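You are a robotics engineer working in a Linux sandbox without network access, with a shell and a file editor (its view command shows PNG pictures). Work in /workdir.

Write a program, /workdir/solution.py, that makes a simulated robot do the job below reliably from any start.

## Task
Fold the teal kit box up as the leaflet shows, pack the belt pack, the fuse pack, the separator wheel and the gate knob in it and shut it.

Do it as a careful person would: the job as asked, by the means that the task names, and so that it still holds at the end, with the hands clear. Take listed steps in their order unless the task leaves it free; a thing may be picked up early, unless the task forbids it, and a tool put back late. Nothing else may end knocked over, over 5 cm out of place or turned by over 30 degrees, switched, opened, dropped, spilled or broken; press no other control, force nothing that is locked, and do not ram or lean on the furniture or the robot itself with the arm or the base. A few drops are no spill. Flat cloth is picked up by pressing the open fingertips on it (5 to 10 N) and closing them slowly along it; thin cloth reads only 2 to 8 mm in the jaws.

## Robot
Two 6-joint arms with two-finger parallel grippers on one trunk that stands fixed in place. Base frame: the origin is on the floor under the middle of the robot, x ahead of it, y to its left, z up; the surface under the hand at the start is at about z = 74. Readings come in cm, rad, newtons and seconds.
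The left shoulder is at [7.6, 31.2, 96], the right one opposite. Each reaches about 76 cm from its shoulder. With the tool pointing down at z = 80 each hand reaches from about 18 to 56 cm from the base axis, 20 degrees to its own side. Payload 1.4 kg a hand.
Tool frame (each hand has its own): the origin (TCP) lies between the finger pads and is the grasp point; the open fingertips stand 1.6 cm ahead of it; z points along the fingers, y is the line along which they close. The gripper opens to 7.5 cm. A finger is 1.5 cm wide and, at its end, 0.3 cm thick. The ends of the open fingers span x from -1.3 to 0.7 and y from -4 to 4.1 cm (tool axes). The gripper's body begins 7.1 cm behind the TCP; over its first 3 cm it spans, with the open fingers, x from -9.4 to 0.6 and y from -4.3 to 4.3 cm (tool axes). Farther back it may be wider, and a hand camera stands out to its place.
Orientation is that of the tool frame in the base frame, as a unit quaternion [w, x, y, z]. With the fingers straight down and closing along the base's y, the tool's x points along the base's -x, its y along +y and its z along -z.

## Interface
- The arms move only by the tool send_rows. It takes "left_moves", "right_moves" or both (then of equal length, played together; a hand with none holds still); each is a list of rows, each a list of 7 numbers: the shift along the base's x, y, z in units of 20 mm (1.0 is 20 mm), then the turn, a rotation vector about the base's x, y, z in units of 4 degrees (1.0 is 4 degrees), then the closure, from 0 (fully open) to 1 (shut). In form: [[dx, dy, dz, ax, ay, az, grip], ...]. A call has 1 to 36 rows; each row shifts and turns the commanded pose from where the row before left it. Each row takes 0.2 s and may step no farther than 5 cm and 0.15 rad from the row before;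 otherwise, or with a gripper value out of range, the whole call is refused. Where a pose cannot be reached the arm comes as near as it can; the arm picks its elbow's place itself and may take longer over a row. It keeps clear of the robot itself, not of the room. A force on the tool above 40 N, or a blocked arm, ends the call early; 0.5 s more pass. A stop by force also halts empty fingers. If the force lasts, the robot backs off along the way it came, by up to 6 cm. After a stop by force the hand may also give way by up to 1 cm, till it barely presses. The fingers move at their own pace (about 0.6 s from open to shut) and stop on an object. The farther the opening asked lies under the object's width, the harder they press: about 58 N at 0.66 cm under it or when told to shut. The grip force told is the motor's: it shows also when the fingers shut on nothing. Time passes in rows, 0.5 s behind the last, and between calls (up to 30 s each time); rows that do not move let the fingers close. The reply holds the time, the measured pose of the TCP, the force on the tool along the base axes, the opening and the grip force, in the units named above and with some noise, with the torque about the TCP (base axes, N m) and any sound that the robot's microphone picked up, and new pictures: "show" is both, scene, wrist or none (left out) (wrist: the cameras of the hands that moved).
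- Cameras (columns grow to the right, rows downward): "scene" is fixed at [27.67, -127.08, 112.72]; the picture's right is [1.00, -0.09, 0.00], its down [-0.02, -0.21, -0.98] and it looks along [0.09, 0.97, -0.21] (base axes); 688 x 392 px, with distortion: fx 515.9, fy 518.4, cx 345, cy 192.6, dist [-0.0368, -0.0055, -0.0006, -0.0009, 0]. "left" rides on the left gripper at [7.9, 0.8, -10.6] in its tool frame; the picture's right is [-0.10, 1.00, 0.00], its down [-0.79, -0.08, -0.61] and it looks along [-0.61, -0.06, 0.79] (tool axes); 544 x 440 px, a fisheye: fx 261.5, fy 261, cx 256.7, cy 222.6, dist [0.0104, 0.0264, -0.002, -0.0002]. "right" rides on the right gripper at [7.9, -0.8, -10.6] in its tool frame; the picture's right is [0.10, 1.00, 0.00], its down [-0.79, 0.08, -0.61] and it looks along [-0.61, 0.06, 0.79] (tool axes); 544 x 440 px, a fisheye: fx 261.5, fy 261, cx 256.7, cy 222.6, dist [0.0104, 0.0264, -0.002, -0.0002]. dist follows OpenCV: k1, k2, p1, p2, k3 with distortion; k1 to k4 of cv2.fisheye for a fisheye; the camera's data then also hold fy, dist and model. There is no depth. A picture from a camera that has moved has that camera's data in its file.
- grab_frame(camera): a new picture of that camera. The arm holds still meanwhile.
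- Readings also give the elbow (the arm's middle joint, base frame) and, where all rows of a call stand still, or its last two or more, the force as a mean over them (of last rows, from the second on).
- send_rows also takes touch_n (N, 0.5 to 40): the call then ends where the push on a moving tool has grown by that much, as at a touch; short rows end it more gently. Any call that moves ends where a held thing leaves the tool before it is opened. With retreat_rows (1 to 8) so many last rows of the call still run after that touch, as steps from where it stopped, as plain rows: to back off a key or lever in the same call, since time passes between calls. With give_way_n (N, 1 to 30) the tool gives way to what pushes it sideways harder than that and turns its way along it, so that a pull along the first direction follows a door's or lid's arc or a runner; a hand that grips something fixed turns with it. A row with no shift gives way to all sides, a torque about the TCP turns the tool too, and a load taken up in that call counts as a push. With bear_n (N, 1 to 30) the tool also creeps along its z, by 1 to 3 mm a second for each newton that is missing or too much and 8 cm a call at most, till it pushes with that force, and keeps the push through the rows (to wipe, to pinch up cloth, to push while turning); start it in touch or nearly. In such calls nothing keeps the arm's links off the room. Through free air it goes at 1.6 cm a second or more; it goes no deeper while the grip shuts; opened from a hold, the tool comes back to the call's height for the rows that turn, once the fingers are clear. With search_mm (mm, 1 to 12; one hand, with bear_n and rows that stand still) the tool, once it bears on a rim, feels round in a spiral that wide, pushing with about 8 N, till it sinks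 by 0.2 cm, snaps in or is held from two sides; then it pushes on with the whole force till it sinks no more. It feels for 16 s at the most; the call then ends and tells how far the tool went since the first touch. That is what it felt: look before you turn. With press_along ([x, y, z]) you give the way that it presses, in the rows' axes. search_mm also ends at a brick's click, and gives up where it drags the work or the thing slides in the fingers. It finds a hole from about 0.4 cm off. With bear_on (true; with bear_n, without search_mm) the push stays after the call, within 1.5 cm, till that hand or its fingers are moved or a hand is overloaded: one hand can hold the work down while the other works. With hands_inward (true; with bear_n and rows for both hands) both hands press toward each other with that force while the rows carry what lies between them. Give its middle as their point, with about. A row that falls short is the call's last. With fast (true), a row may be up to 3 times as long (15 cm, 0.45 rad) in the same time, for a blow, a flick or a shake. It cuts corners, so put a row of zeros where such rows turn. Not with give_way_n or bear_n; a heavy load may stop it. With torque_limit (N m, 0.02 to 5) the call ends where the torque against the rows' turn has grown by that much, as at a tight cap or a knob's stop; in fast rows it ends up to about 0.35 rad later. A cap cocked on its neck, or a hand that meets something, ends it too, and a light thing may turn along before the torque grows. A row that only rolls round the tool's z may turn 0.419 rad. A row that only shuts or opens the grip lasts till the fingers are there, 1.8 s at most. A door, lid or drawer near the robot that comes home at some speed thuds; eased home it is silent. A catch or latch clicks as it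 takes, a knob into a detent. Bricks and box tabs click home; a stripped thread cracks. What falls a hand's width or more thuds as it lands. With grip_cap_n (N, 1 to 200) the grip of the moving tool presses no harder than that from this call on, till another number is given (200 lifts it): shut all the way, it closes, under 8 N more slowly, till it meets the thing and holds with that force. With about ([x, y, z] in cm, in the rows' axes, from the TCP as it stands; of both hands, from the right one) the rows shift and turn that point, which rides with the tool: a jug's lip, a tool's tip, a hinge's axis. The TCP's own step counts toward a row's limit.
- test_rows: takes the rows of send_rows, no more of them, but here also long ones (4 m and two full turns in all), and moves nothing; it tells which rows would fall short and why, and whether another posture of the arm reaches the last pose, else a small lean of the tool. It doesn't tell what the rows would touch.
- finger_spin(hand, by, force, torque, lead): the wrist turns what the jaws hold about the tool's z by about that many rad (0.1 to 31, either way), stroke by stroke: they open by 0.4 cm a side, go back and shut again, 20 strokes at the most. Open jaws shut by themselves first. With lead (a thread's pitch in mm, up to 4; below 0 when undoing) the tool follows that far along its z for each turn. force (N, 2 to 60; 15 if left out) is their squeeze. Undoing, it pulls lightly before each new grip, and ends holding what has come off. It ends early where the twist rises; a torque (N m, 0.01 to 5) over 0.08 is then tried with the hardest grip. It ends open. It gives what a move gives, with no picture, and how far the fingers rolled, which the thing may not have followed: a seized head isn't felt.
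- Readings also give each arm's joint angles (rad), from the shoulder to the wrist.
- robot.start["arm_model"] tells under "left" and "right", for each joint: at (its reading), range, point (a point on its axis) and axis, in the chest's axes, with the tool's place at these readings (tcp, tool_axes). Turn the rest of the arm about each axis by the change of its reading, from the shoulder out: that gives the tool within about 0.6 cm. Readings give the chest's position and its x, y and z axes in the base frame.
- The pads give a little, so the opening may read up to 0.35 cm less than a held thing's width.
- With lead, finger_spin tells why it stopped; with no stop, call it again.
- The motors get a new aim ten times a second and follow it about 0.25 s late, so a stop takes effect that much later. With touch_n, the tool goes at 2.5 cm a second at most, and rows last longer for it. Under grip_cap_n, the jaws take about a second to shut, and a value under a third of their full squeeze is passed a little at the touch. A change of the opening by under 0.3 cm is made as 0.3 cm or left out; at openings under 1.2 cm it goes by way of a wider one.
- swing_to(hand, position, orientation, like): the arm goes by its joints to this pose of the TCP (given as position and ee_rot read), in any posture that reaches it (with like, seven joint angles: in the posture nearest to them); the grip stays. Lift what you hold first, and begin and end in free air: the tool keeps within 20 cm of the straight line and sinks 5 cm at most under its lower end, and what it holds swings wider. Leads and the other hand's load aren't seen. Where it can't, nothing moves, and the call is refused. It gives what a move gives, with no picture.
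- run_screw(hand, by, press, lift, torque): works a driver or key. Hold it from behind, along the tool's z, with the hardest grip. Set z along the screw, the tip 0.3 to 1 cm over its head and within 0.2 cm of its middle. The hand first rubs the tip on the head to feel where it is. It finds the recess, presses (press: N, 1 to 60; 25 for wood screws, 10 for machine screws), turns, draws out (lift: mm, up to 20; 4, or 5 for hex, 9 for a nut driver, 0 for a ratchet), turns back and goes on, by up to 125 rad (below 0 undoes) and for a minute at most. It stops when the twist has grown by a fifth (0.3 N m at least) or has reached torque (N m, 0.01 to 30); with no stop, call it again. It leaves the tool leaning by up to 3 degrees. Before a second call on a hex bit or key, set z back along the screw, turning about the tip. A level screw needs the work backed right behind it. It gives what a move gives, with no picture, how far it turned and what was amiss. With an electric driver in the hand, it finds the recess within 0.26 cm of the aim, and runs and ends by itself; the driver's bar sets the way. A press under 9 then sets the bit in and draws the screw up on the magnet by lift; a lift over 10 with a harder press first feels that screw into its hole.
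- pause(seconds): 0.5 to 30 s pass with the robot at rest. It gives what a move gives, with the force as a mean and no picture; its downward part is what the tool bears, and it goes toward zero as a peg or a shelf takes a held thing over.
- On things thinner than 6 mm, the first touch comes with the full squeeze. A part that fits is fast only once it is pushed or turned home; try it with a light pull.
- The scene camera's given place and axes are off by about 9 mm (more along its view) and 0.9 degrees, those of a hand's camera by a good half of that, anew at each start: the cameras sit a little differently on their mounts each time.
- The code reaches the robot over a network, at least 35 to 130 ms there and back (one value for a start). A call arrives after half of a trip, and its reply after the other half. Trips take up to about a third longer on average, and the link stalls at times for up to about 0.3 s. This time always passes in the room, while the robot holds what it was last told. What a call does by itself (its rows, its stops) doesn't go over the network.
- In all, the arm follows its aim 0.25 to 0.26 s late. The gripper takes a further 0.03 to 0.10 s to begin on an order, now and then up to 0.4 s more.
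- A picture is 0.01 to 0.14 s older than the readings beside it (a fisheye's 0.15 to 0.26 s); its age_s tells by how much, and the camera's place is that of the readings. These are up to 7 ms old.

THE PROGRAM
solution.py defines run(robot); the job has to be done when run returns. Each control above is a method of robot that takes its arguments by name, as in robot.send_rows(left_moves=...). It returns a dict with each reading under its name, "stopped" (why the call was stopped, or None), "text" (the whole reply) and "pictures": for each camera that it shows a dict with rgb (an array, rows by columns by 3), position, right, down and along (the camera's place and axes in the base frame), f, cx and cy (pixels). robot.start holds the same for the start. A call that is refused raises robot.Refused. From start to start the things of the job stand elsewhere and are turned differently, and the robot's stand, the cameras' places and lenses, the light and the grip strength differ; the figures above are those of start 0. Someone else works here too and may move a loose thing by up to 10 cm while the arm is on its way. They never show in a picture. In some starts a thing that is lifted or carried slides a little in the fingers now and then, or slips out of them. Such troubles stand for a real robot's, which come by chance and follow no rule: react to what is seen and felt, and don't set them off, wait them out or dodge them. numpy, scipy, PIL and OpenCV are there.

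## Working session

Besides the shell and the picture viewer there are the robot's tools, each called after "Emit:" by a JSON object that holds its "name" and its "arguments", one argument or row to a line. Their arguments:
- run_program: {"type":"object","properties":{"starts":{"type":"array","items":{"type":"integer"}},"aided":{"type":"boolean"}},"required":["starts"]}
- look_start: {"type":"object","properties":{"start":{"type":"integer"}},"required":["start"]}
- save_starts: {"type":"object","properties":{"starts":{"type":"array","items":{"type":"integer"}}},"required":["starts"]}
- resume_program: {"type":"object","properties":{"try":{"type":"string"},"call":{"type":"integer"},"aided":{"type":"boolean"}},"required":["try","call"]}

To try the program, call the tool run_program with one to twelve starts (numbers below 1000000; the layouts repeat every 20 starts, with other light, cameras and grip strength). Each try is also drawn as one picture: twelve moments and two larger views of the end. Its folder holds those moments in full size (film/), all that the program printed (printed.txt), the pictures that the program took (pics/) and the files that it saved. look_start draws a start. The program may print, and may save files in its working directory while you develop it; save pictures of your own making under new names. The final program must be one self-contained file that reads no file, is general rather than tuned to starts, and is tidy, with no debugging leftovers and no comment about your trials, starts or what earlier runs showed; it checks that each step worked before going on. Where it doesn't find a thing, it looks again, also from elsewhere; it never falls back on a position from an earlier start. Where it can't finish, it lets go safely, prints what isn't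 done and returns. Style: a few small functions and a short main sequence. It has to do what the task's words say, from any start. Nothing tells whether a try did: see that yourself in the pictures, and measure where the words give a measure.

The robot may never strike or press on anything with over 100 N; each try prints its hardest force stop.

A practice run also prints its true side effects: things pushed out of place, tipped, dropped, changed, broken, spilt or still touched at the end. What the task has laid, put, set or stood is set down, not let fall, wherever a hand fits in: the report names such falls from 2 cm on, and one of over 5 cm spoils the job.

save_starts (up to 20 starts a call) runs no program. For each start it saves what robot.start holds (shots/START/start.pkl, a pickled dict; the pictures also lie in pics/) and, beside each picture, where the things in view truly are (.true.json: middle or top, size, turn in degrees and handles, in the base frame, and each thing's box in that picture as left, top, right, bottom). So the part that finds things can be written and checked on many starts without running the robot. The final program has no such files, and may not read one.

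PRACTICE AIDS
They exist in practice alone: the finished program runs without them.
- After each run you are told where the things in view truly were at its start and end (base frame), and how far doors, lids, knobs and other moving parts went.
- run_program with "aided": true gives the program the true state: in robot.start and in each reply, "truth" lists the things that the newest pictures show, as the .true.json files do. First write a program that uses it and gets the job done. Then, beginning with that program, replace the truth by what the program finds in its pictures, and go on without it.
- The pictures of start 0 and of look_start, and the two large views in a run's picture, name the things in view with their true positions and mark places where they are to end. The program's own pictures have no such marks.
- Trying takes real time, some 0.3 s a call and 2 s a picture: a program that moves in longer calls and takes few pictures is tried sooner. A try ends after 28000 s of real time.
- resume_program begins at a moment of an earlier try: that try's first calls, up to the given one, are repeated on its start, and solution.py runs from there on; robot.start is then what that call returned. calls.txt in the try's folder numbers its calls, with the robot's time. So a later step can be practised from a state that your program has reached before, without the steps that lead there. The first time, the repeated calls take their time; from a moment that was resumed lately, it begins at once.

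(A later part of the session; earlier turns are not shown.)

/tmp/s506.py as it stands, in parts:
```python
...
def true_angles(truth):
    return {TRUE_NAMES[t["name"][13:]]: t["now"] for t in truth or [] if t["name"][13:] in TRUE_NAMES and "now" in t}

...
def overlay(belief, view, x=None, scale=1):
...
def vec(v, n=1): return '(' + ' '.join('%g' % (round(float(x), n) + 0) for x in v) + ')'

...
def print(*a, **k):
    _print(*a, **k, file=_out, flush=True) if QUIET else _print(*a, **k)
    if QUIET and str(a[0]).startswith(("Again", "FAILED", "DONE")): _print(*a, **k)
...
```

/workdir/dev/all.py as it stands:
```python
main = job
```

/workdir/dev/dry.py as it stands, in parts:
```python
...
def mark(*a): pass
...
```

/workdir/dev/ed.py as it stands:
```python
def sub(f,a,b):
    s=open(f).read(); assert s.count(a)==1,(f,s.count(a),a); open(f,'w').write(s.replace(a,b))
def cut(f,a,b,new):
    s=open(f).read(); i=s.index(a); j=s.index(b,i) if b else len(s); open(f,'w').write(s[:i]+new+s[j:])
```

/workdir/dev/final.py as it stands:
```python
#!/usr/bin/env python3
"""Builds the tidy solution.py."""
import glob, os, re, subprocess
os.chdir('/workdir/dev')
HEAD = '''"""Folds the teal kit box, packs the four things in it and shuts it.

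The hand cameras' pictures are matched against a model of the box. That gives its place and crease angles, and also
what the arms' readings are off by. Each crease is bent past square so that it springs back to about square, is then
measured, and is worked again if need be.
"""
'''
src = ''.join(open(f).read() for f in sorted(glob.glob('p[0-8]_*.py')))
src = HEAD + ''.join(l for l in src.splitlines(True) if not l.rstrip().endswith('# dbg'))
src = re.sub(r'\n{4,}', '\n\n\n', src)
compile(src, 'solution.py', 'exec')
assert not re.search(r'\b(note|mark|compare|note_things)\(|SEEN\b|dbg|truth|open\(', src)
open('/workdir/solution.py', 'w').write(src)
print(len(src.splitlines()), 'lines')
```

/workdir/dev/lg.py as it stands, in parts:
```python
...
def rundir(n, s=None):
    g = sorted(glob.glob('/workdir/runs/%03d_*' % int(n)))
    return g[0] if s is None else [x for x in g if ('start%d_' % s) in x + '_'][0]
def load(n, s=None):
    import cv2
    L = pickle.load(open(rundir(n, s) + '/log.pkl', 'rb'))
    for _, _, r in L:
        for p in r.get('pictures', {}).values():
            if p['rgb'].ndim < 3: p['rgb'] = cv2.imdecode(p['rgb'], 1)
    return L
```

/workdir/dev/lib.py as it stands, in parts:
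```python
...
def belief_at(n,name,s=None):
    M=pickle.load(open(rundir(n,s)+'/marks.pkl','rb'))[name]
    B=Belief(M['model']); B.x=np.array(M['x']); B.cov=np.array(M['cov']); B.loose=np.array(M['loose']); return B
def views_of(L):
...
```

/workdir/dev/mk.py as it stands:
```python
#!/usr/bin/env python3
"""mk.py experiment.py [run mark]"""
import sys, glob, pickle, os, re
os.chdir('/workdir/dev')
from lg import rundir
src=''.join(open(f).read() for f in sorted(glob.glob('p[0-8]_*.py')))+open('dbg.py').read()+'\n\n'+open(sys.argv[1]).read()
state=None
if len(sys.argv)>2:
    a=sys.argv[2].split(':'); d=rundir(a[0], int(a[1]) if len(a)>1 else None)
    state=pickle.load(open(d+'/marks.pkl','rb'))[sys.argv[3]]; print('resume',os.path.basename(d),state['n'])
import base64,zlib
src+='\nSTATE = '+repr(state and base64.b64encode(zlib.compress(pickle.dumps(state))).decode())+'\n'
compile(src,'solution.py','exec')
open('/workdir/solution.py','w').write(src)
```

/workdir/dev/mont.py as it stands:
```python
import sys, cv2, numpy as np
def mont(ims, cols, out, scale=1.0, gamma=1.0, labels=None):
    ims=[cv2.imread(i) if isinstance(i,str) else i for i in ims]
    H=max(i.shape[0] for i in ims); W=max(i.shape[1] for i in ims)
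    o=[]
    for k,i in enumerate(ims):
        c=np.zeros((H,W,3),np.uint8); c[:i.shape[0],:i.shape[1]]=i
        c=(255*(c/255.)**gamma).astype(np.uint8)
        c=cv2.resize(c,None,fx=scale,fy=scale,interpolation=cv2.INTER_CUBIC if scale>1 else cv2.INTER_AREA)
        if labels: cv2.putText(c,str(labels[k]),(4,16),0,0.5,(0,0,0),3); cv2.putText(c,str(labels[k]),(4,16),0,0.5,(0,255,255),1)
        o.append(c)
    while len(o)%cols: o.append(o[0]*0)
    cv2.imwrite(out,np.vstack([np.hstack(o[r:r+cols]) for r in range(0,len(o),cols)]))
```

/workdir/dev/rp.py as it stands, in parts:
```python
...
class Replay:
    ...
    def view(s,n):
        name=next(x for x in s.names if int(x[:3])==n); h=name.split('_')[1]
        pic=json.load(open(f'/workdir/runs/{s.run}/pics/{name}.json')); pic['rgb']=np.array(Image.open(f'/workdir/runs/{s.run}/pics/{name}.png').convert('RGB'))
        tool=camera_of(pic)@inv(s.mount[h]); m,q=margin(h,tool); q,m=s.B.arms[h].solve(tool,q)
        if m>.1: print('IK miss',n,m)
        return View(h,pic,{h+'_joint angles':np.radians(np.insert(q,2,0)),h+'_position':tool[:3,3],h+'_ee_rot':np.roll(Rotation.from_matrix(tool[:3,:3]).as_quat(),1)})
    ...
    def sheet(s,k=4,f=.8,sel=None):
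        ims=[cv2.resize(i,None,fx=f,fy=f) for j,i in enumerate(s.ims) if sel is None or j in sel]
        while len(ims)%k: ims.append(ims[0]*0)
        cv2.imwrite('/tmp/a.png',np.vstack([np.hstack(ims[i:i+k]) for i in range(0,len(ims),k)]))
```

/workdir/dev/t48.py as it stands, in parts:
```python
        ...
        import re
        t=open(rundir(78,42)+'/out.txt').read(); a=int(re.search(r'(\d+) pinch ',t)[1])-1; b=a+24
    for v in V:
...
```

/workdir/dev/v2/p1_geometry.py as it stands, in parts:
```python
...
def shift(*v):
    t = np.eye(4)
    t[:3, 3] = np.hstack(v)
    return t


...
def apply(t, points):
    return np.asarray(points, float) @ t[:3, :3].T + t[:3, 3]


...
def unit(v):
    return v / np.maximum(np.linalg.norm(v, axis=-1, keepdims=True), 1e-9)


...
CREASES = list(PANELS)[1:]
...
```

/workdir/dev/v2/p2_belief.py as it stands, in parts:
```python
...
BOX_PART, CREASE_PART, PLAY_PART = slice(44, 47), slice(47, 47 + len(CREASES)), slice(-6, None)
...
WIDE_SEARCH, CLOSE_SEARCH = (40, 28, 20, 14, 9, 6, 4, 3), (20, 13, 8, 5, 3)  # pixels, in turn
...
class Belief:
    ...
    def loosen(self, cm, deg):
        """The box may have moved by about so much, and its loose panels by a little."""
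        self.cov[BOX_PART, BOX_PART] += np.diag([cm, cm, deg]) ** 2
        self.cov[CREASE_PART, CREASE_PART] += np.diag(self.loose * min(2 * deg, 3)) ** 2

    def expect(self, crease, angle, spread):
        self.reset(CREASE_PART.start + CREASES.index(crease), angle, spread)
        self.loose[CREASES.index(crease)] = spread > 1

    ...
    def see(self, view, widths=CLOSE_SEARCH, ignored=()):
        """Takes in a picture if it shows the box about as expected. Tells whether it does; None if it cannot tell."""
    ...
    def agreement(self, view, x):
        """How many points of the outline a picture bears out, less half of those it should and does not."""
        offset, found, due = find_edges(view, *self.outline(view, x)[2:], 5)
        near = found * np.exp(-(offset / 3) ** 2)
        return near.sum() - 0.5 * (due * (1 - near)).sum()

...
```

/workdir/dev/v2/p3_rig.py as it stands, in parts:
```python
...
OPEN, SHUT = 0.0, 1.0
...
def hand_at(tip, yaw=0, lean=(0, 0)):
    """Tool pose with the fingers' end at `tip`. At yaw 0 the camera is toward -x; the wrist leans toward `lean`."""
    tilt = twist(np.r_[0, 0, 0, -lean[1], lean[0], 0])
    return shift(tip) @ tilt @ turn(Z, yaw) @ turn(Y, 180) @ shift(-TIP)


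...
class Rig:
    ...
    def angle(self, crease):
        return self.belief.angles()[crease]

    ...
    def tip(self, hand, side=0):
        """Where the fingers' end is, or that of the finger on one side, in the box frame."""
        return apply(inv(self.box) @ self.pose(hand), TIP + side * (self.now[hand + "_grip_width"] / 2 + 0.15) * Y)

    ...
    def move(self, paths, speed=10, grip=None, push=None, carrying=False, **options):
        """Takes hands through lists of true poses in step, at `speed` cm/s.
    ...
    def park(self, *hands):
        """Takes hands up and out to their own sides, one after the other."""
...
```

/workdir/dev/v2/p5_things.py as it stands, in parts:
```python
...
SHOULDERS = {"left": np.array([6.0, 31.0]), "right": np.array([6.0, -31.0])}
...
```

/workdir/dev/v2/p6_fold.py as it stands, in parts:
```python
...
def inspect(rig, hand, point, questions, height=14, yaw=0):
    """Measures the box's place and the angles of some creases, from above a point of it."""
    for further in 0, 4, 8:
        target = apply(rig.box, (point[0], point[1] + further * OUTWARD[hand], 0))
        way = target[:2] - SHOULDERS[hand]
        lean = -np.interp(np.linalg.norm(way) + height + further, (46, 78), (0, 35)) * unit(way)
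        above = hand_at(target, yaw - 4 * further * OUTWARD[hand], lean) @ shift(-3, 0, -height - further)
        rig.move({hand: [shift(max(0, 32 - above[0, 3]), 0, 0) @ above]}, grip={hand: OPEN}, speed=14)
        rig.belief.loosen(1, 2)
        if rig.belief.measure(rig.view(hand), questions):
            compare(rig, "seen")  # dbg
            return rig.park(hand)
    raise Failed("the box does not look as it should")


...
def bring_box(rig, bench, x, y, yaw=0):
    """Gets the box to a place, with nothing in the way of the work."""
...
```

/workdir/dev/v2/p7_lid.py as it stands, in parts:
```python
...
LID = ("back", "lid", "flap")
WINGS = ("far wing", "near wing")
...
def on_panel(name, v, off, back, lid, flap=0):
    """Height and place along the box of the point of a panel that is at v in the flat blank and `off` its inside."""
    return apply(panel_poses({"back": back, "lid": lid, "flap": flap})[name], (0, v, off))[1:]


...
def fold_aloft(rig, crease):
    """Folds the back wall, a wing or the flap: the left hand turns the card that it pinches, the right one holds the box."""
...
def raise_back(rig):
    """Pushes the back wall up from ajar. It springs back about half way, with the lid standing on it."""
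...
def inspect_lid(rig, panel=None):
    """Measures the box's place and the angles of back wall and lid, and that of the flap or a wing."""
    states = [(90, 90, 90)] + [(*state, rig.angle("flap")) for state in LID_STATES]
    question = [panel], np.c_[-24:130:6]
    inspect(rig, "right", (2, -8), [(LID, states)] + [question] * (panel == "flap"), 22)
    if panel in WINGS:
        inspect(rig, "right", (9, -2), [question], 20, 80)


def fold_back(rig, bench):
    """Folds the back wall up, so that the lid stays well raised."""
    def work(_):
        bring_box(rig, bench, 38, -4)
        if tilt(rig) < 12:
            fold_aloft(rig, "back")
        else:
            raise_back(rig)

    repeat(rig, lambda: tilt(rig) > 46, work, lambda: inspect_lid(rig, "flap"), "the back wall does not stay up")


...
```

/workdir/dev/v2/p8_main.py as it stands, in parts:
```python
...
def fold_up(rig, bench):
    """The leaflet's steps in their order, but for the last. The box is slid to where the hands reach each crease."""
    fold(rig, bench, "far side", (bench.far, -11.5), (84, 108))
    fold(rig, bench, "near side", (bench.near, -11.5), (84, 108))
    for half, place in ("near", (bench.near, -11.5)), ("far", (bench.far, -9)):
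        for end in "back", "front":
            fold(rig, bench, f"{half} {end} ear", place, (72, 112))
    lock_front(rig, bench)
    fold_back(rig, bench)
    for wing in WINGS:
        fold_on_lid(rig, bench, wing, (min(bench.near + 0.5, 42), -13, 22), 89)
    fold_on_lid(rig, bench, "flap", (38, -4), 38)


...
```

```bash
cd /workdir/dev; cat > e48.py <<'EOF'
def views(rig, tag):
    v, z = on_panel("lid", 28.96, 0, rig.angle("back"), rig.angle("lid"))
    for i, (du, dv, dz, yaw) in enumerate([(0, 0, 8, 0), (-5, 0, 7, 0), (-5, 5, 7, 0), (-5, -4, 7, 0), (-9, 0, 3, 0)]):
        hand = "left"
        target = apply(rig.box, (du, v + dv, 0))
        way = target[:2] - SHOULDERS[hand]
        height = z + dz
        lean = -np.interp(np.linalg.norm(way) + height, (46, 78), (0, 35)) * unit(way)
        above = hand_at(target, yaw, lean) @ shift(-3, 0, -height)
        if i == 0: rig.move({hand: [shift(0, 14, 0) @ above]}, grip={hand: OPEN}, speed=14)
        rig.move({hand: [shift(max(0, 30 - above[0, 3]), 0, 0) @ above]}, grip={hand: OPEN}, speed=14)
        rig.view(hand)
        print(tag, i, rig.robot.n, vec(rig.tip(hand)))
    mark(rig, None, tag)
    rig.park("left")

def main(rig, bench):
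    bring_box(rig, bench, 38, -4)
    views(rig, "before")
    fold_aloft(rig, "flap")
    inspect_lid(rig)
    views(rig, "low")
    raise_back(rig)
    inspect_lid(rig)
    views(rig, "raised")
EOF
./mk.py e48.py 083:123 near_wing; cat lg.py
```

```text
resume 083_start123 548
import pickle, glob, sys
def rundir(n, s=None):
    g = sorted(glob.glob('/workdir/runs/%03d_*' % int(n)))
    return g[0] if s is None else [x for x in g if ('start%d_' % s) in x + '_'][0]
def load(n, s=None):
    import cv2
    L = pickle.load(open(rundir(n, s) + '/log.pkl', 'rb'))
    for _, _, r in L:
        for p in r.get('pictures', {}).values():
            if p['rgb'].ndim < 3: p['rgb'] = cv2.imdecode(p['rgb'], 1)
    return L
```

Emit:
{"name": "resume_program", "arguments": {
  "try": "083_start123",
  "call": 548,
  "aided": true
}}

```text
start 123: the program ran to its end; ended at 1159 s after 110 calls; force stops 0; side effects: none; picture: runs/087_start123/film.png
truly, at the start (base frame, cm): teal kit box middle [35.6, -0.3, 74.1], turned 27.0 degrees; belt pack middle [46.9, 33.4, 74.9], turned -13.0 degrees; teal kit box inside top [35.6, -0.2, 74.3], turned 27.0 degrees; fuse pack middle [35.1, 34.2, 74.8], turned 138.0 degrees; separator wheel middle [45.6, -25.7, 74.9], turned 168.0 degrees; gate knob middle [46.0, -36.8, 75.0], turned -47.0 degrees; teal kit box left front ear middle [29.5, -15.5, 74.1], turned to -0.0 degrees (shut 90.0, open 0.0); teal kit box back wall middle [30.7, 9.4, 74.1], turned to -0.0 degrees (shut 90.0, open 0.0); teal kit box left side middle [24.6, -5.9, 74.1], turned to 0.0 degrees (shut 90.0, open 0.0); teal kit box front wall middle [40.6, -10.1, 74.1], turned to -0.0 degrees (shut 90.0, open 0.0); teal kit box wall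 top middle [42.0, -12.8, 74.1], turned to -0.0 degrees (shut 90.0, open 0.0); teal kit box lid middle [26.0, 18.7, 74.1], turned to -0.0 degrees (shut 90.0, open 0.0); teal kit box inner wall middle [43.4, -15.5, 74.1], turned to -0.0 degrees (shut 90.0, open 0.0); teal kit box right back ear middle [41.8, 14.9, 74.1], turned to 0.0 degrees (shut 90.0, open 0.0); teal kit box right lid wing middle [35.9, 24.1, 74.1], turned to 0.0 degrees (shut 90.0, open 0.0); teal kit box left back ear middle [19.7, 3.7, 74.1], turned to 0.0 degrees (shut 90.0, open 0.0)
truly, at the end (base frame, cm): teal kit box middle [39.8, -4.8, 74.1], turned 2.0 degrees; belt pack middle [48.4, 36.7, 74.9], turned -8.0 degrees; teal kit box inside top [39.8, -4.6, 74.3], turned 2.0 degrees; fuse pack middle [38.4, 42.8, 74.8], turned 153.0 degrees; separator wheel middle [40.0, -37.9, 74.9], turned 144.0 degrees; gate knob middle [46.1, -37.0, 75.0], turned -43.0 degrees; teal kit box lid flap middle [39.2, 13.5, 93.5], turned to 54.7 degrees (shut 90.0, open 0.0); teal kit box lid middle [39.2, 11.0, 84.7], turned to 18.3 degrees (shut 90.0, open 0.0); teal kit box wall top middle [40.0, -12.6, 79.7], turned to 85.2 degrees (shut 90.0, open 0.0); teal kit box front wall middle [40.0, -13.0, 76.9], turned to 89.5 degrees (shut 90.0, open 0.0); teal kit box inner wall middle [40.0, -12.3, 77.0], turned to 94.0 degrees (shut 90.0, open 0.0); teal kit box left lid wing middle [30.2, 9.0, 86.0], turned to 93.6 degrees (shut 90.0, open 0.0); teal kit box right lid wing middle [48.3, 9.6, 86.0], turned to 94.7 degrees (shut 90.0, open 0.0); teal kit box back wall middle [39.4, 5.4, 76.1], turned to 43.6 degrees (shut 90.0, open 0.0); teal kit box left side middle [30.1, -5.1, 76.9], turned to 89.1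 degrees (shut 90.0, open 0.0); teal kit box left back ear middle [32.7, 2.8, 76.9], turned to 89.4 degrees (shut 90.0, open 0.0)
truly, parts that move: teal kit box left front ear turns from 90 (shut) to 0 (open) degrees: -0 at the start, -27.9 to 172 on the way, 89.6 at the end; teal kit box back wall turns from 90 (shut) to 0 (open) degrees: -0 at the start, -0.1 to 90.5 on the way, 43.6 at the end; teal kit box left side turns from 90 (shut) to 0 (open) degrees: 0 at the start, 0 to 147 on the way, 89.1 at the end; teal kit box front wall turns from 90 (shut) to 0 (open) degrees: -0 at the start, -0.2 to 90.5 on the way, 89.5 at the end; teal kit box wall top turns from 90 (shut) to 0 (open) degrees: -0 at the start, -0.3 to 97.1 on the way, 85.2 at the end; teal kit box lid turns from 90 (shut) to 0 (open) degrees: -0 at the start, -0.2 to 37.4 on the way, 18.3 at the end; teal kit box inner wall turns from 90 (shut) to 0 (open) degrees: -0 at the start, -0 to 111 on the way, 94 at the end; teal kit box right back ear turns from 90 (shut) to 0 (open) degrees: 0 at the start, -31.8 to 172 on the way, 89.9 at the end
DONE
```

```bash
cd /workdir/dev; ./final.py; cat ../runs/087_start123/out.txt | cut -c1-200; cat > t55.py <<'EOF'
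from lib import *
L=load(87); V=views_of(L)
ims=[]
fi=CREASE_PART.start+CREASES.index('flap')
out=open(rundir(87)+'/out.txt').read().split('\n')
for line in out:
    w=line.split()
    if not w or w[0] not in('before','low','raised'): continue
    tag,i,n=w[0],int(w[1]),int(w[2])
    v=next(v for v in V if v.i==n); B=belief_at(87,tag); B.loosen(1,2)
    ok=B.see(v,WIDE_SEARCH,['flap'])
    x=B.x.copy(); sc=[]
    A=np.arange(-24,130,6)
    for a in A: x[fi]=a; sc.append(round(B.agreement(v,x)))
    sc=np.array(sc); B.expect('flap',A[sc.argmax()],6); ok2=B.see(v)
    T=true_angles(v.truth)
    print(tag,i,ok,ok2,'true',T.get('flap'),T.get('back'),T.get('lid'),'got %.1f~%.1f'%(B.x[fi],B.cov[fi,fi]**.5),' '.join('%d'%s for s in sc-sc.max()))
    ims.append(cv2.resize(overlay(B,v),None,fx=.7,fy=.7))
cv2.imwrite('/tmp/a.png',np.vstack([np.hstack(ims[i:i+5]) for i in range(0,15,5)]))
EOF
python3 t55.py
```

```text
1620 lines
553 wall 0.89  r (-0.9 -7.9 4.4) off (-0.1 -0.1 0.2) F (-3 1 1)
558 hauled   t 993 box (38.3 -4.8 1.7) true (39.8 -5.1 2) | fr 90/90 ri 85/90 in 94/90 ba 40/42 li 16/14 fl -18/-18 nesi 89/89 newi 94/96 nefrea 90/90 nebaea 89/88 fasi 89/89 fawi 95/96 fafrea 90/90 f
before 0 15 (-2.6 23.5 24.3)
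before 1 18 (-4.8 22.3 23.6)
before 2 21 (-4.1 26.4 23.5)
before 3 24 (-5.7 19.6 23.3)
before 4 27 (-6.1 20.5 19.4)
@ before 575
586 astride    l (0 22.7 17.5) off (0 0 -0.2) F (3 1 1) | nefrea=90 ba=40 nesi=89 fr=90 ri=85 li=16 in=94 fabaea=90 fawi=95 nebaea=89 fl=-18 newi=94 fasi=89 fafrea=90 (39.8 -5.1 2 0)
589 pinched 0.2 l (0.1 22.6 17.5) off (0.1 -0.1 -0.1) F (-4 0 0) |  (39.8 -5.1 2 0)
591 bent       l (0.1 25.6 10.4) off (0.1 -0.2 0.2) F (-6 3 2) | li=21 fl=98 (39.8 -5 2 0)
598 released   l (0.3 25.8 18.6) off (0.3 -0.2 -0.4) F (1 -1 -2) | li=16 fl=55 (39.8 -4.8 2 0)
605 seen     t 1066 box (38.5 -4.6 1.9) true (39.8 -4.8 2) | ri 85/90 in 94/90 ba 40/18 fl 55/52 | 268/297 181/183 291/305
low 0 62 (1.3 26.3 18.6)
low 1 65 (-1.9 25.8 17.2)
low 2 68 (-2 30.8 17.2)
low 3 71 (-2.6 22.1 17.4)
low 4 74 (-6.3 25.7 13.4)
@ low 622
632 pushed     l (-0.2 3.6 11.8) off (-0.2 -0.6 0.3) F (-6 6 0) | ba=90 li=37 (39.8 -4.8 2 0)
640 seen     t 1135 box (38.5 -4.6 1.7) true (39.8 -4.8 2) | ri 85/90 in 94/90 ba 44/43 li 18/18 | 146/161 168/178 322/302
raised 0 97 (-3.6 22.6 24.8)
raised 1 100 (-5.6 21.5 24.2)
raised 2 103 (-5 25.4 24.3)
raised 3 106 (-6.5 18.8 24)
raised 4 109 (-6.7 19.5 20.3)
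@ raised 657
DONE
before 0 True True true -18.5 40.3 15.8 got -20.7~0.9 0 0 -34 -41 -43 -41 -39 -73 -87 -95 -98 -99 -102 -107 -113 -109 -108 -98 -100 -102 -99 -96 -81 -80 -77 -74
before 1 True True true -18.5 None 15.8 got -19.9~0.8 -12 0 -40 -48 -51 -52 -50 -46 -81 -97 -104 -106 -108 -110 -111 -111 -105 -103 -101 -100 -93 -91 -80 -78 -76 -74
before 2 True True true -18.5 None 15.8 got -20.0~0.7 -25 0 -42 -51 -51 -51 -67 -95 -102 -101 -104 -107 -113 -119 -125 -121 -113 -118 -119 -119 -118 -115 -100 -100 -96 -95
before 3 True True true -18.5 None 15.8 got -20.4~0.9 -5 0 -23 -30 -42 -47 -48 -46 -43 -59 -88 -96 -100 -103 -103 -104 -101 -96 -87 -83 -83 -81 -72 -59 -59 -60
before 4 True True true -18.5 None 15.8 got -21.3~1.0 0 -1 -25 -34 -34 -34 -35 -35 -36 -51 -80 -84 -88 -89 -91 -94 -94 -89 -82 -78 -79 -79 -76 -66 -55 -55
low 0 True True true 54.7 18.1 16.4 got 54.5~0.3 -103 -103 -103 -103 -103 -103 -103 -103 -102 -103 -102 -97 -65 0 -42 -49 -52 -53 -54 -54 -52 -34 -22 -18 -19 -20
low 1 True True true 54.7 18.1 16.4 got 109.7~2.3 -91 -91 -91 -91 -91 -91 -91 -90 -88 -88 -84 -66 -14 -34 -38 -39 -39 -41 -39 -40 -35 -23 0 -3 -5 -7
low 2 True True true 54.7 18.1 16.4 got 55.0~0.4 -132 -132 -131 -131 -131 -131 -128 -128 -125 -119 -80 -54 -65 0 -46 -56 -60 -60 -61 -61 -49 -42 -44 -45 -47 -49
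low 3 True True true 54.7 18.1 16.4 got 54.5~0.6 -56 -55 -55 -54 -53 -53 -52 -51 -51 -49 -46 -44 -37 0 -50 -82 -100 -104 -107 -107 -106 -104 -88 -82 -71 -67
low 4 True True true 54.7 18.1 16.4 got 50.5~0.6 -18 -19 -19 -19 -20 -20 -22 -21 -20 -20 -18 -17 0 -17 -39 -41 -43 -46 -49 -46 -40 -33 -22 -16 -15 -14
raised 0 True True true 54.7 43.6 18.3 got 55.6~0.5 -149 -148 -146 -145 -138 -107 -88 -105 -102 -98 -92 -84 -61 0 -25 -52 -61 -60 -60 -61 -63 -60 -59 -49 -41 -49
raised 1 True True true 54.7 43.6 18.3 got 55.2~0.4 -156 -157 -156 -155 -152 -141 -95 -80 -96 -98 -94 -87 -67 0 -44 -62 -83 -97 -95 -95 -93 -97 -80 -75 -72 -66
raised 2 True True true 54.7 43.6 18.3 got 55.7~0.6 -136 -135 -133 -127 -90 -64 -77 -69 -64 -58 -47 -41 -24 0 -10 -19 -20 -24 -26 -27 -26 -24 -22 -18 -22 -23
raised 3 True True true 54.7 43.6 18.3 got 55.0~0.3 -146 -150 -153 -152 -150 -149 -141 -108 -75 -90 -91 -90 -77 0 -53 -77 -84 -86 -94 -97 -101 -100 -96 -88 -83 -78
raised 4 True True true 54.7 43.6 18.3 got 54.9~0.4 -129 -130 -130 -130 -128 -127 -125 -93 -58 -69 -69 -67 -57 0 -46 -66 -68 -72 -79 -86 -88 -90 -88 -82 -71 -64
```

View /tmp/a.png

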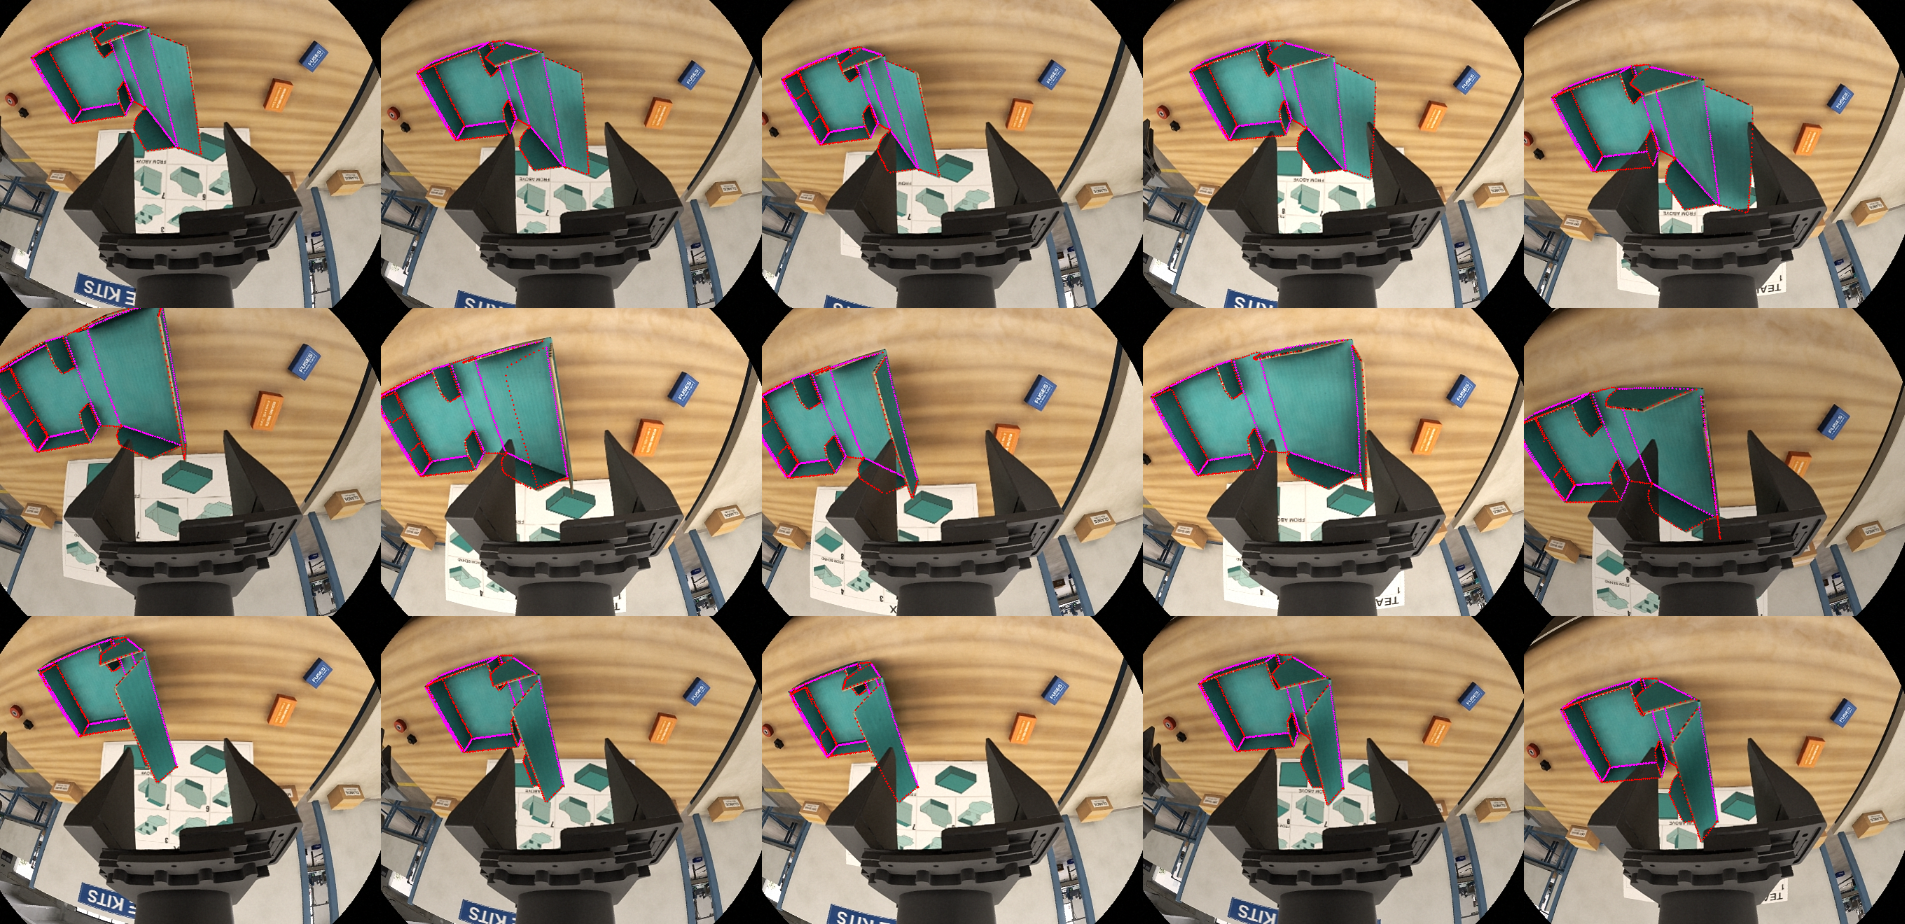

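```bash
cd /workdir/dev; python3 - <<'EOF'
from ed import *
sub('p6_fold.py', '''        rig.move({hand: [shift(max(0, 32 - above[0, 3]), 0, 0) @ above]}, grip={hand: OPEN}, speed=14)
''', '''        up = shift(0, 0, max(0, above[2, 3] - rig.goal[hand][2, 3])) @ rig.goal[hand]
        rig.move({hand: [up, shift(max(0, 32 - above[0, 3]), 0, 0) @ above]}, grip={hand: OPEN}, speed=14)
''')
cut('p7_lid.py', '''    question = [panel], np.c_[-24:130:6]
''', '''def fold_back(''', '''    inspect(rig, "right", (2, -8), [(LID, states)], 22)
    question = [panel], np.c_[-24:130:4]
    if panel in WINGS:
        inspect(rig, "right", (9, -2), [question], 20, 80)
    elif panel:
        v, z = on_panel("lid", 28.96, 0, rig.angle("back"), rig.angle("lid"))
        inspect(rig, "left", (-4, v - 3.5), [question], max(z, 6) + 8)


''')
sub('p8_main.py', '"flap", (38, -4), 38)', '"flap", (38, -4), 44)')
EOF
sed -n '/^def inspect_lid/,/^def fold_on_lid/p' p7_lid.py; cat ed.py; cat dall.sh; cat dry.py
```

```text
def inspect_lid(rig, panel=None):
    """Measures the box's place and the angles of back wall and lid, and that of the flap or a wing."""
    states = [(90, 90, 90)] + [(*state, rig.angle("flap")) for state in LID_STATES]
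    inspect(rig, "right", (2, -8), [(LID, states)], 22)
    question = [panel], np.c_[-24:130:4]
    if panel in WINGS:
        inspect(rig, "right", (9, -2), [question], 20, 80)
    elif panel:
        v, z = on_panel("lid", 28.96, 0, rig.angle("back"), rig.angle("lid"))
        inspect(rig, "left", (-4, v - 3.5), [question], max(z, 6) + 8)


def fold_back(rig, bench):
    """Folds the back wall up, so that the lid stays well raised."""
    def work(_):
        bring_box(rig, bench, 38, -4)
        if tilt(rig) < 12:
            fold_aloft(rig, "back")
        else:
            raise_back(rig)

    repeat(rig, lambda: tilt(rig) > 46, work, lambda: inspect_lid(rig, "flap"), "the back wall does not stay up")


def fold_on_lid(rig, bench, crease, place, least):
def sub(f,a,b):
    s=open(f).read(); assert s.count(a)==1,(f,s.count(a),a); open(f,'w').write(s.replace(a,b))
def cut(f,a,b,new):
    s=open(f).read(); i=s.index(a); j=s.index(b,i) if b else len(s); open(f,'w').write(s[:i]+new+s[j:])
(./dry.py 0 1 2 3 4 5 6 7 8 9 "$@" > /tmp/d1.txt 2>&1 &  ./dry.py 10 11 12 13 14 15 16 17 18 19 "$@" > /tmp/d2.txt 2>&1; wait); cat /tmp/d1.txt /tmp/d2.txt | grep -v "calls\|slid " | tr '\n' ' ' | sed 's/start \([0-9]\)/\ns\1/g' | cut -c1-500
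#!/usr/bin/env python3
"""dry.py starts... [-v] [-dx=1]: plays the job on ideal arms and prints tight clearances."""
import sys, traceback
exec(compile(open("/workdir/dev/lib.py").read(),"lib","exec"))
OPT=dict(a[1:].split('=') for a in sys.argv[1:] if '=' in a)
class DryRobot:
    Refused=KeyError
    def __init__(s): s.start=dict(S2); s.angles={}; s.n=0; s.n0=0; s.boxtrue=None; s.skip=set()
    def pause(s,seconds): return dict(s.rig.now,text='')
    def swing_to(s,**k): return s.rig.now
    def grab_frame(s,camera): pass
SHOWN=set()
class DryRig(Rig):
    verbose="-v" in sys.argv
    def look(s,*a,**k): pass
    def view(s,h): return None
    def set(s,h,pose,push,grip):
        q,_=s.belief.arms[h].solve(pose,read_joints(s.now,h)); s.now=dict(s.now)
        s.now[h+"_joint angles"]=np.insert(np.radians(q),2,0); s.now[h+"_position"]=pose[:3,3]
        s.now[h+"_ee_rot"]=np.roll(Rotation.from_matrix(pose[:3,:3]).as_quat(),1); s.now[h+"_force"]=-2*push; s.now[h+"_grip_width"]=max(7.5*(1-grip),s.holding)
        return q
    def send(s,rows,**o):
        w=dict(apart=(99,),plate=(99,),lim=(99,),low=(99,),card=(99,),elbow=(999,),leaf=(99,),step=(99,))
        n=len(next(iter(rows.values())))
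        for i in range(n):
            for h in rows:
                d=between(s.aim[h],rows[h][i][0]); w["step"]=min(w["step"],(round(min(5-np.linalg.norm(d[:3]),8.59-np.linalg.norm(d[3:])),1),i,h))
                s.aim[h],s.goal[h],s.push[h],s.grip[h]=rows[h][i]; s.set(h,*rows[h][i][1:])
            if i%2 and i<n-1: continue
            for kind,poses in (("pose",s.goal),("aim",s.aim)):
                Q={h:s.belief.arms[h].solve(poses[h],read_joints(s.now,h))[0] for h in HANDS}
                S={h:spheres(h,poses[h],s.now[h+"_grip_width"],Q[h]) for h in HANDS}
                d,a,b=gap_between(S["left"],S["right"]); w["apart"]=min(w["apart"],(round(d,1),i,kind,int(a),int(b)))
                for h in rows:
                    w["plate"]=min(w["plate"],(round(plate_gap(S[h]),1),i,kind,h))
                    m=np.abs(Q[h][:,None]-ARMS[h].limits); w["lim"]=min(w["lim"],(round(m.min()),i,h,int(m.min(1).argmin())))
                    w["elbow"]=min(w["elbow"],(round(Q[h][2]),i,h))
                    if kind=="pose":
                        body=np.r_[S[h][:len(TOOLS)],S[h][-22:]]
                        w["low"]=min(w["low"],(round((body[:,2]-body[:,3]).min()-TABLE,1),i,h))
                        d,name=card_gap(S[h] if s.free else body,s.box,s.belief.angles()); w["card"]=min(w["card"],(round(d,1),i,h,name))
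                        w["leaf"]=min(w["leaf"],(round(gap_between(S[h],s.leaf)[0],1),i,h))
        bad={k:tuple(float(x) if isinstance(x,np.floating) else x for x in v) for k,v in w.items() if v[0]<dict(apart=4.5,plate=1.8,lim=5,low=2.5,card=1,elbow=38,leaf=1.5,step=0.3)[k] or s.verbose}
        if bad:
            st=">".join(f"{f.name}:{LINE(f.lineno)}" for f in traceback.extract_stack() if f.filename=="<string>" and f.name not in("move","go","play","<genexpr>","<module>","job","fold","fold_on_lid","fold_back","repeat","work","fold_up","lock_front"))
            key=(s.tag,st,tuple((k,round(v[0]/(3 if k in('lim','elbow') else .7))) for k,v in bad.items()))
            if key not in SHOWN: print(" ",s.tag,st,"rows",n,bad)
            SHOWN.add(key)
        s.robot.n+=1
        return 0
    def move(s,paths,speed=10,**k):
        s.free=speed>=8
        if k.get("grip_cap_n")==35 and s.tag in THINGS: s.holding=THINGS[s.tag][0][1]
        if k.get("grip_cap_n") in (30,50): s.holding=0.3
        if k.get("grip_cap_n")==200:
            if s.holding>1: s.true[s.tag]=np.r_[apply(s.box,(*THINGS[s.tag][1],0))[:2],0]
            s.holding=0
        return Rig.move(s,paths,speed,**k)
ENDS=np.cumsum([open(f).read().count('\n') for f in sorted(glob.glob('p[0-8]_*.py'))])
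def LINE(n): return n-np.r_[0,ENDS][np.searchsorted(ENDS,n)]
def note(*a,**k): pass
def compare(rig,tag): pass
def mark(*a): pass
def glance(rig,bench,hand,name):
    if "slide" == traceback.extract_stack()[-2].name: rig.true[name]=bench.places[name].copy(); print("   slid",name,"to",rig.true[name][:2].round())
    bench.places[name]=rig.true[name].copy(); return True
def setang(rig,**k):
    for c,a in k.items():
        rig.belief.expect(c,a,2)
        for ear in hanging_on([c])[1:] if 'side' in c else (): rig.belief.expect(ear,-15,2)
def after(f,effect):
    def g(rig,*a):
        rig.tag=a[0] if a else f.__name__; r=f(rig,*a); effect(rig,*a); return r
    g.__name__=f.__name__; return g
OUT={"flap":55,"far wing":98,"near wing":98}
fold_side,fold_ear=(after(f,lambda rig,c,_:setang(rig,**{c:OUT.get(c,90)})) for f in (fold_side,fold_ear))
fold_aloft=after(fold_aloft,lambda rig,c:setang(rig,back=18 if c=='flap' else 39+float(OPT.get('db',0)),lid=15))
roll_front=after(roll_front,lambda rig:None); seat_tabs=after(seat_tabs,lambda rig:setattr(rig,'clicks',2))
Flap.bend=(lambda f:lambda s,rig,a:(f(s,rig,a),setang(rig,**{rig.tag:OUT.get(rig.tag,90)})))(Flap.bend)
raise_front=(lambda f:lambda rig:(f(rig),setang(rig,front=90,rim=90,inner=90)))(raise_front)
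push_lid=(lambda f:lambda rig,b,l:(f(rig,b,l),setang(rig,**(dict(back=42,lid=20) if b<90 else dict(back=90,lid=66))))[0])(push_lid)
tuck_flap=after(tuck_flap,lambda rig:setang(rig,back=90,lid=90,flap=90))
pack=(lambda f:lambda rig,bench,name:(setattr(rig,'tag',name),f(rig,bench,name)))(pack)
bring_box=(lambda f:lambda rig,bench,x,y,a=0:(f(rig,bench,x,y,a),rig.belief.x.__setitem__(BOX_PART,(x+float(OPT.get('dx',0)),y+float(OPT.get('dy',0)),a+float(OPT.get('da',0))))))(bring_box)
Belief.measure=Belief.see=lambda *a,**k:True
D=pickle.load(open('bench53.pkl','rb'))
for st in [int(a) for a in sys.argv[1:] if a[0]!="-"]:
    print("start",st); T=truth(st); R=DryRobot(); rig=R.rig=DryRig(R); rig.tag="start"; rig.holding=0
    rig.belief.x[BOX_PART]=*T['teal kit box']['centre'][:2],T['teal kit box']['yaw']
    bench=Bench.__new__(Bench)
    if st in D: bench.__dict__.update(D[st][2]); bench.near=42 if bench.near==40 else bench.near
    else: bench.top=(GRID[...,0]>17)&(abs(GRID[...,1]+3)<56)&~((GRID[...,0]>60)&(abs(GRID[...,1]+4)<16)); bench.far,bench.near=37,42
    bench.places={k:np.r_[T[k]['centre'][:2],T[k]['yaw']] for k in THINGS}; rig.true={k:v.copy() for k,v in bench.places.items()}
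    foot=[(GRID[i,j,0],GRID[i,j,1]) for j in range(35,95) for i in [np.argmax((GRID[:,0,0]>45)&~bench.top[:,j])] if i and GRID[i,j,0]<77]
    x0=min(p[0] for p in foot); rig.leaf=np.array([(x+.6*h,y,TABLE+.8*h,0) for x,y in foot if x<x0+9 for h in range(0,28,2)])
    for h in HANDS:
        pose=station(h,*BOX_VIEWS[-1]); rig.goal[h]=rig.aim[h]=pose
        rig.now=dict(rig.now); rig.now[h+"_joint angles"]=np.insert(np.radians(margin(h,pose)[1]),2,0); rig.set(h,pose,np.zeros(3),0)
    rig.park(*HANDS)
    try:
        if "-things" in sys.argv:
            bring_box(rig,bench,bench.far,-11.5); rig.belief.x[BOX_PART]=38,-4,0
            setang(rig,**{c:OUT.get(c,90) for c in CREASES}); setang(rig,back=48,lid=8)
            for name in THINGS: pack(rig,bench,name)
        elif "-again" in sys.argv:
            rig.belief.x[BOX_PART]=38,-4,0
            for state in [(41,21,f) for f in (51,40,30,15)]+[(45,25,45),(35,15,40),(20,12,35)]:
                setang(rig,**{c:OUT.get(c,90) for c in CREASES}); setang(rig,**dict(zip(LID,state))); print("-----",state); SHOWN.clear(); fold_aloft(rig,"flap")
        elif "-lid" in sys.argv:
            bring_box(rig,bench,bench.far,-11.5); rig.belief.x[BOX_PART]=bench.far,-9,0
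            setang(rig,**{c:90 for c in CREASES if c not in hanging_on(["back"])}); setang(rig,**{c:90 for c in EARS}); rig.clicks=2; print("-----"); fold_up(rig,bench)
        else: job(rig,bench)
    except Failed as e: print("  FAILED",rig.tag,[f"{f.name}:{LINE(f.lineno)}" for f in traceback.extract_tb(e.__traceback__)][2:],e)
    print("  calls",R.n)
```

```bash
cd /workdir/dev; time bash dall.sh -lid 2>&1 | grep -i "inspect\|FAILED" | cut -c1-400 | head -20; grep -h inspect /tmp/d1.txt /tmp/d2.txt | sort | uniq -c | sort -rn | head; grep -c calls /tmp/d1.txt /tmp/d2.txt
```

```text
      2   flap check:188><lambda>:177>inspect_lid:165>inspect:53>park:183 rows 16 {'lim': (4, 8, 'left', 3)}
      2   flap check:188><lambda>:177>inspect_lid:165>inspect:49 rows 14 {'lim': (4, 6, 'left', 3)}
/tmp/d1.txt:10
/tmp/d2.txt:10
real	1m43.696s
user	3m25.099s
sys	0m0.167s
```

```bash
cd /workdir/dev; ./mk.py all.py
```

```text
(no output)
```

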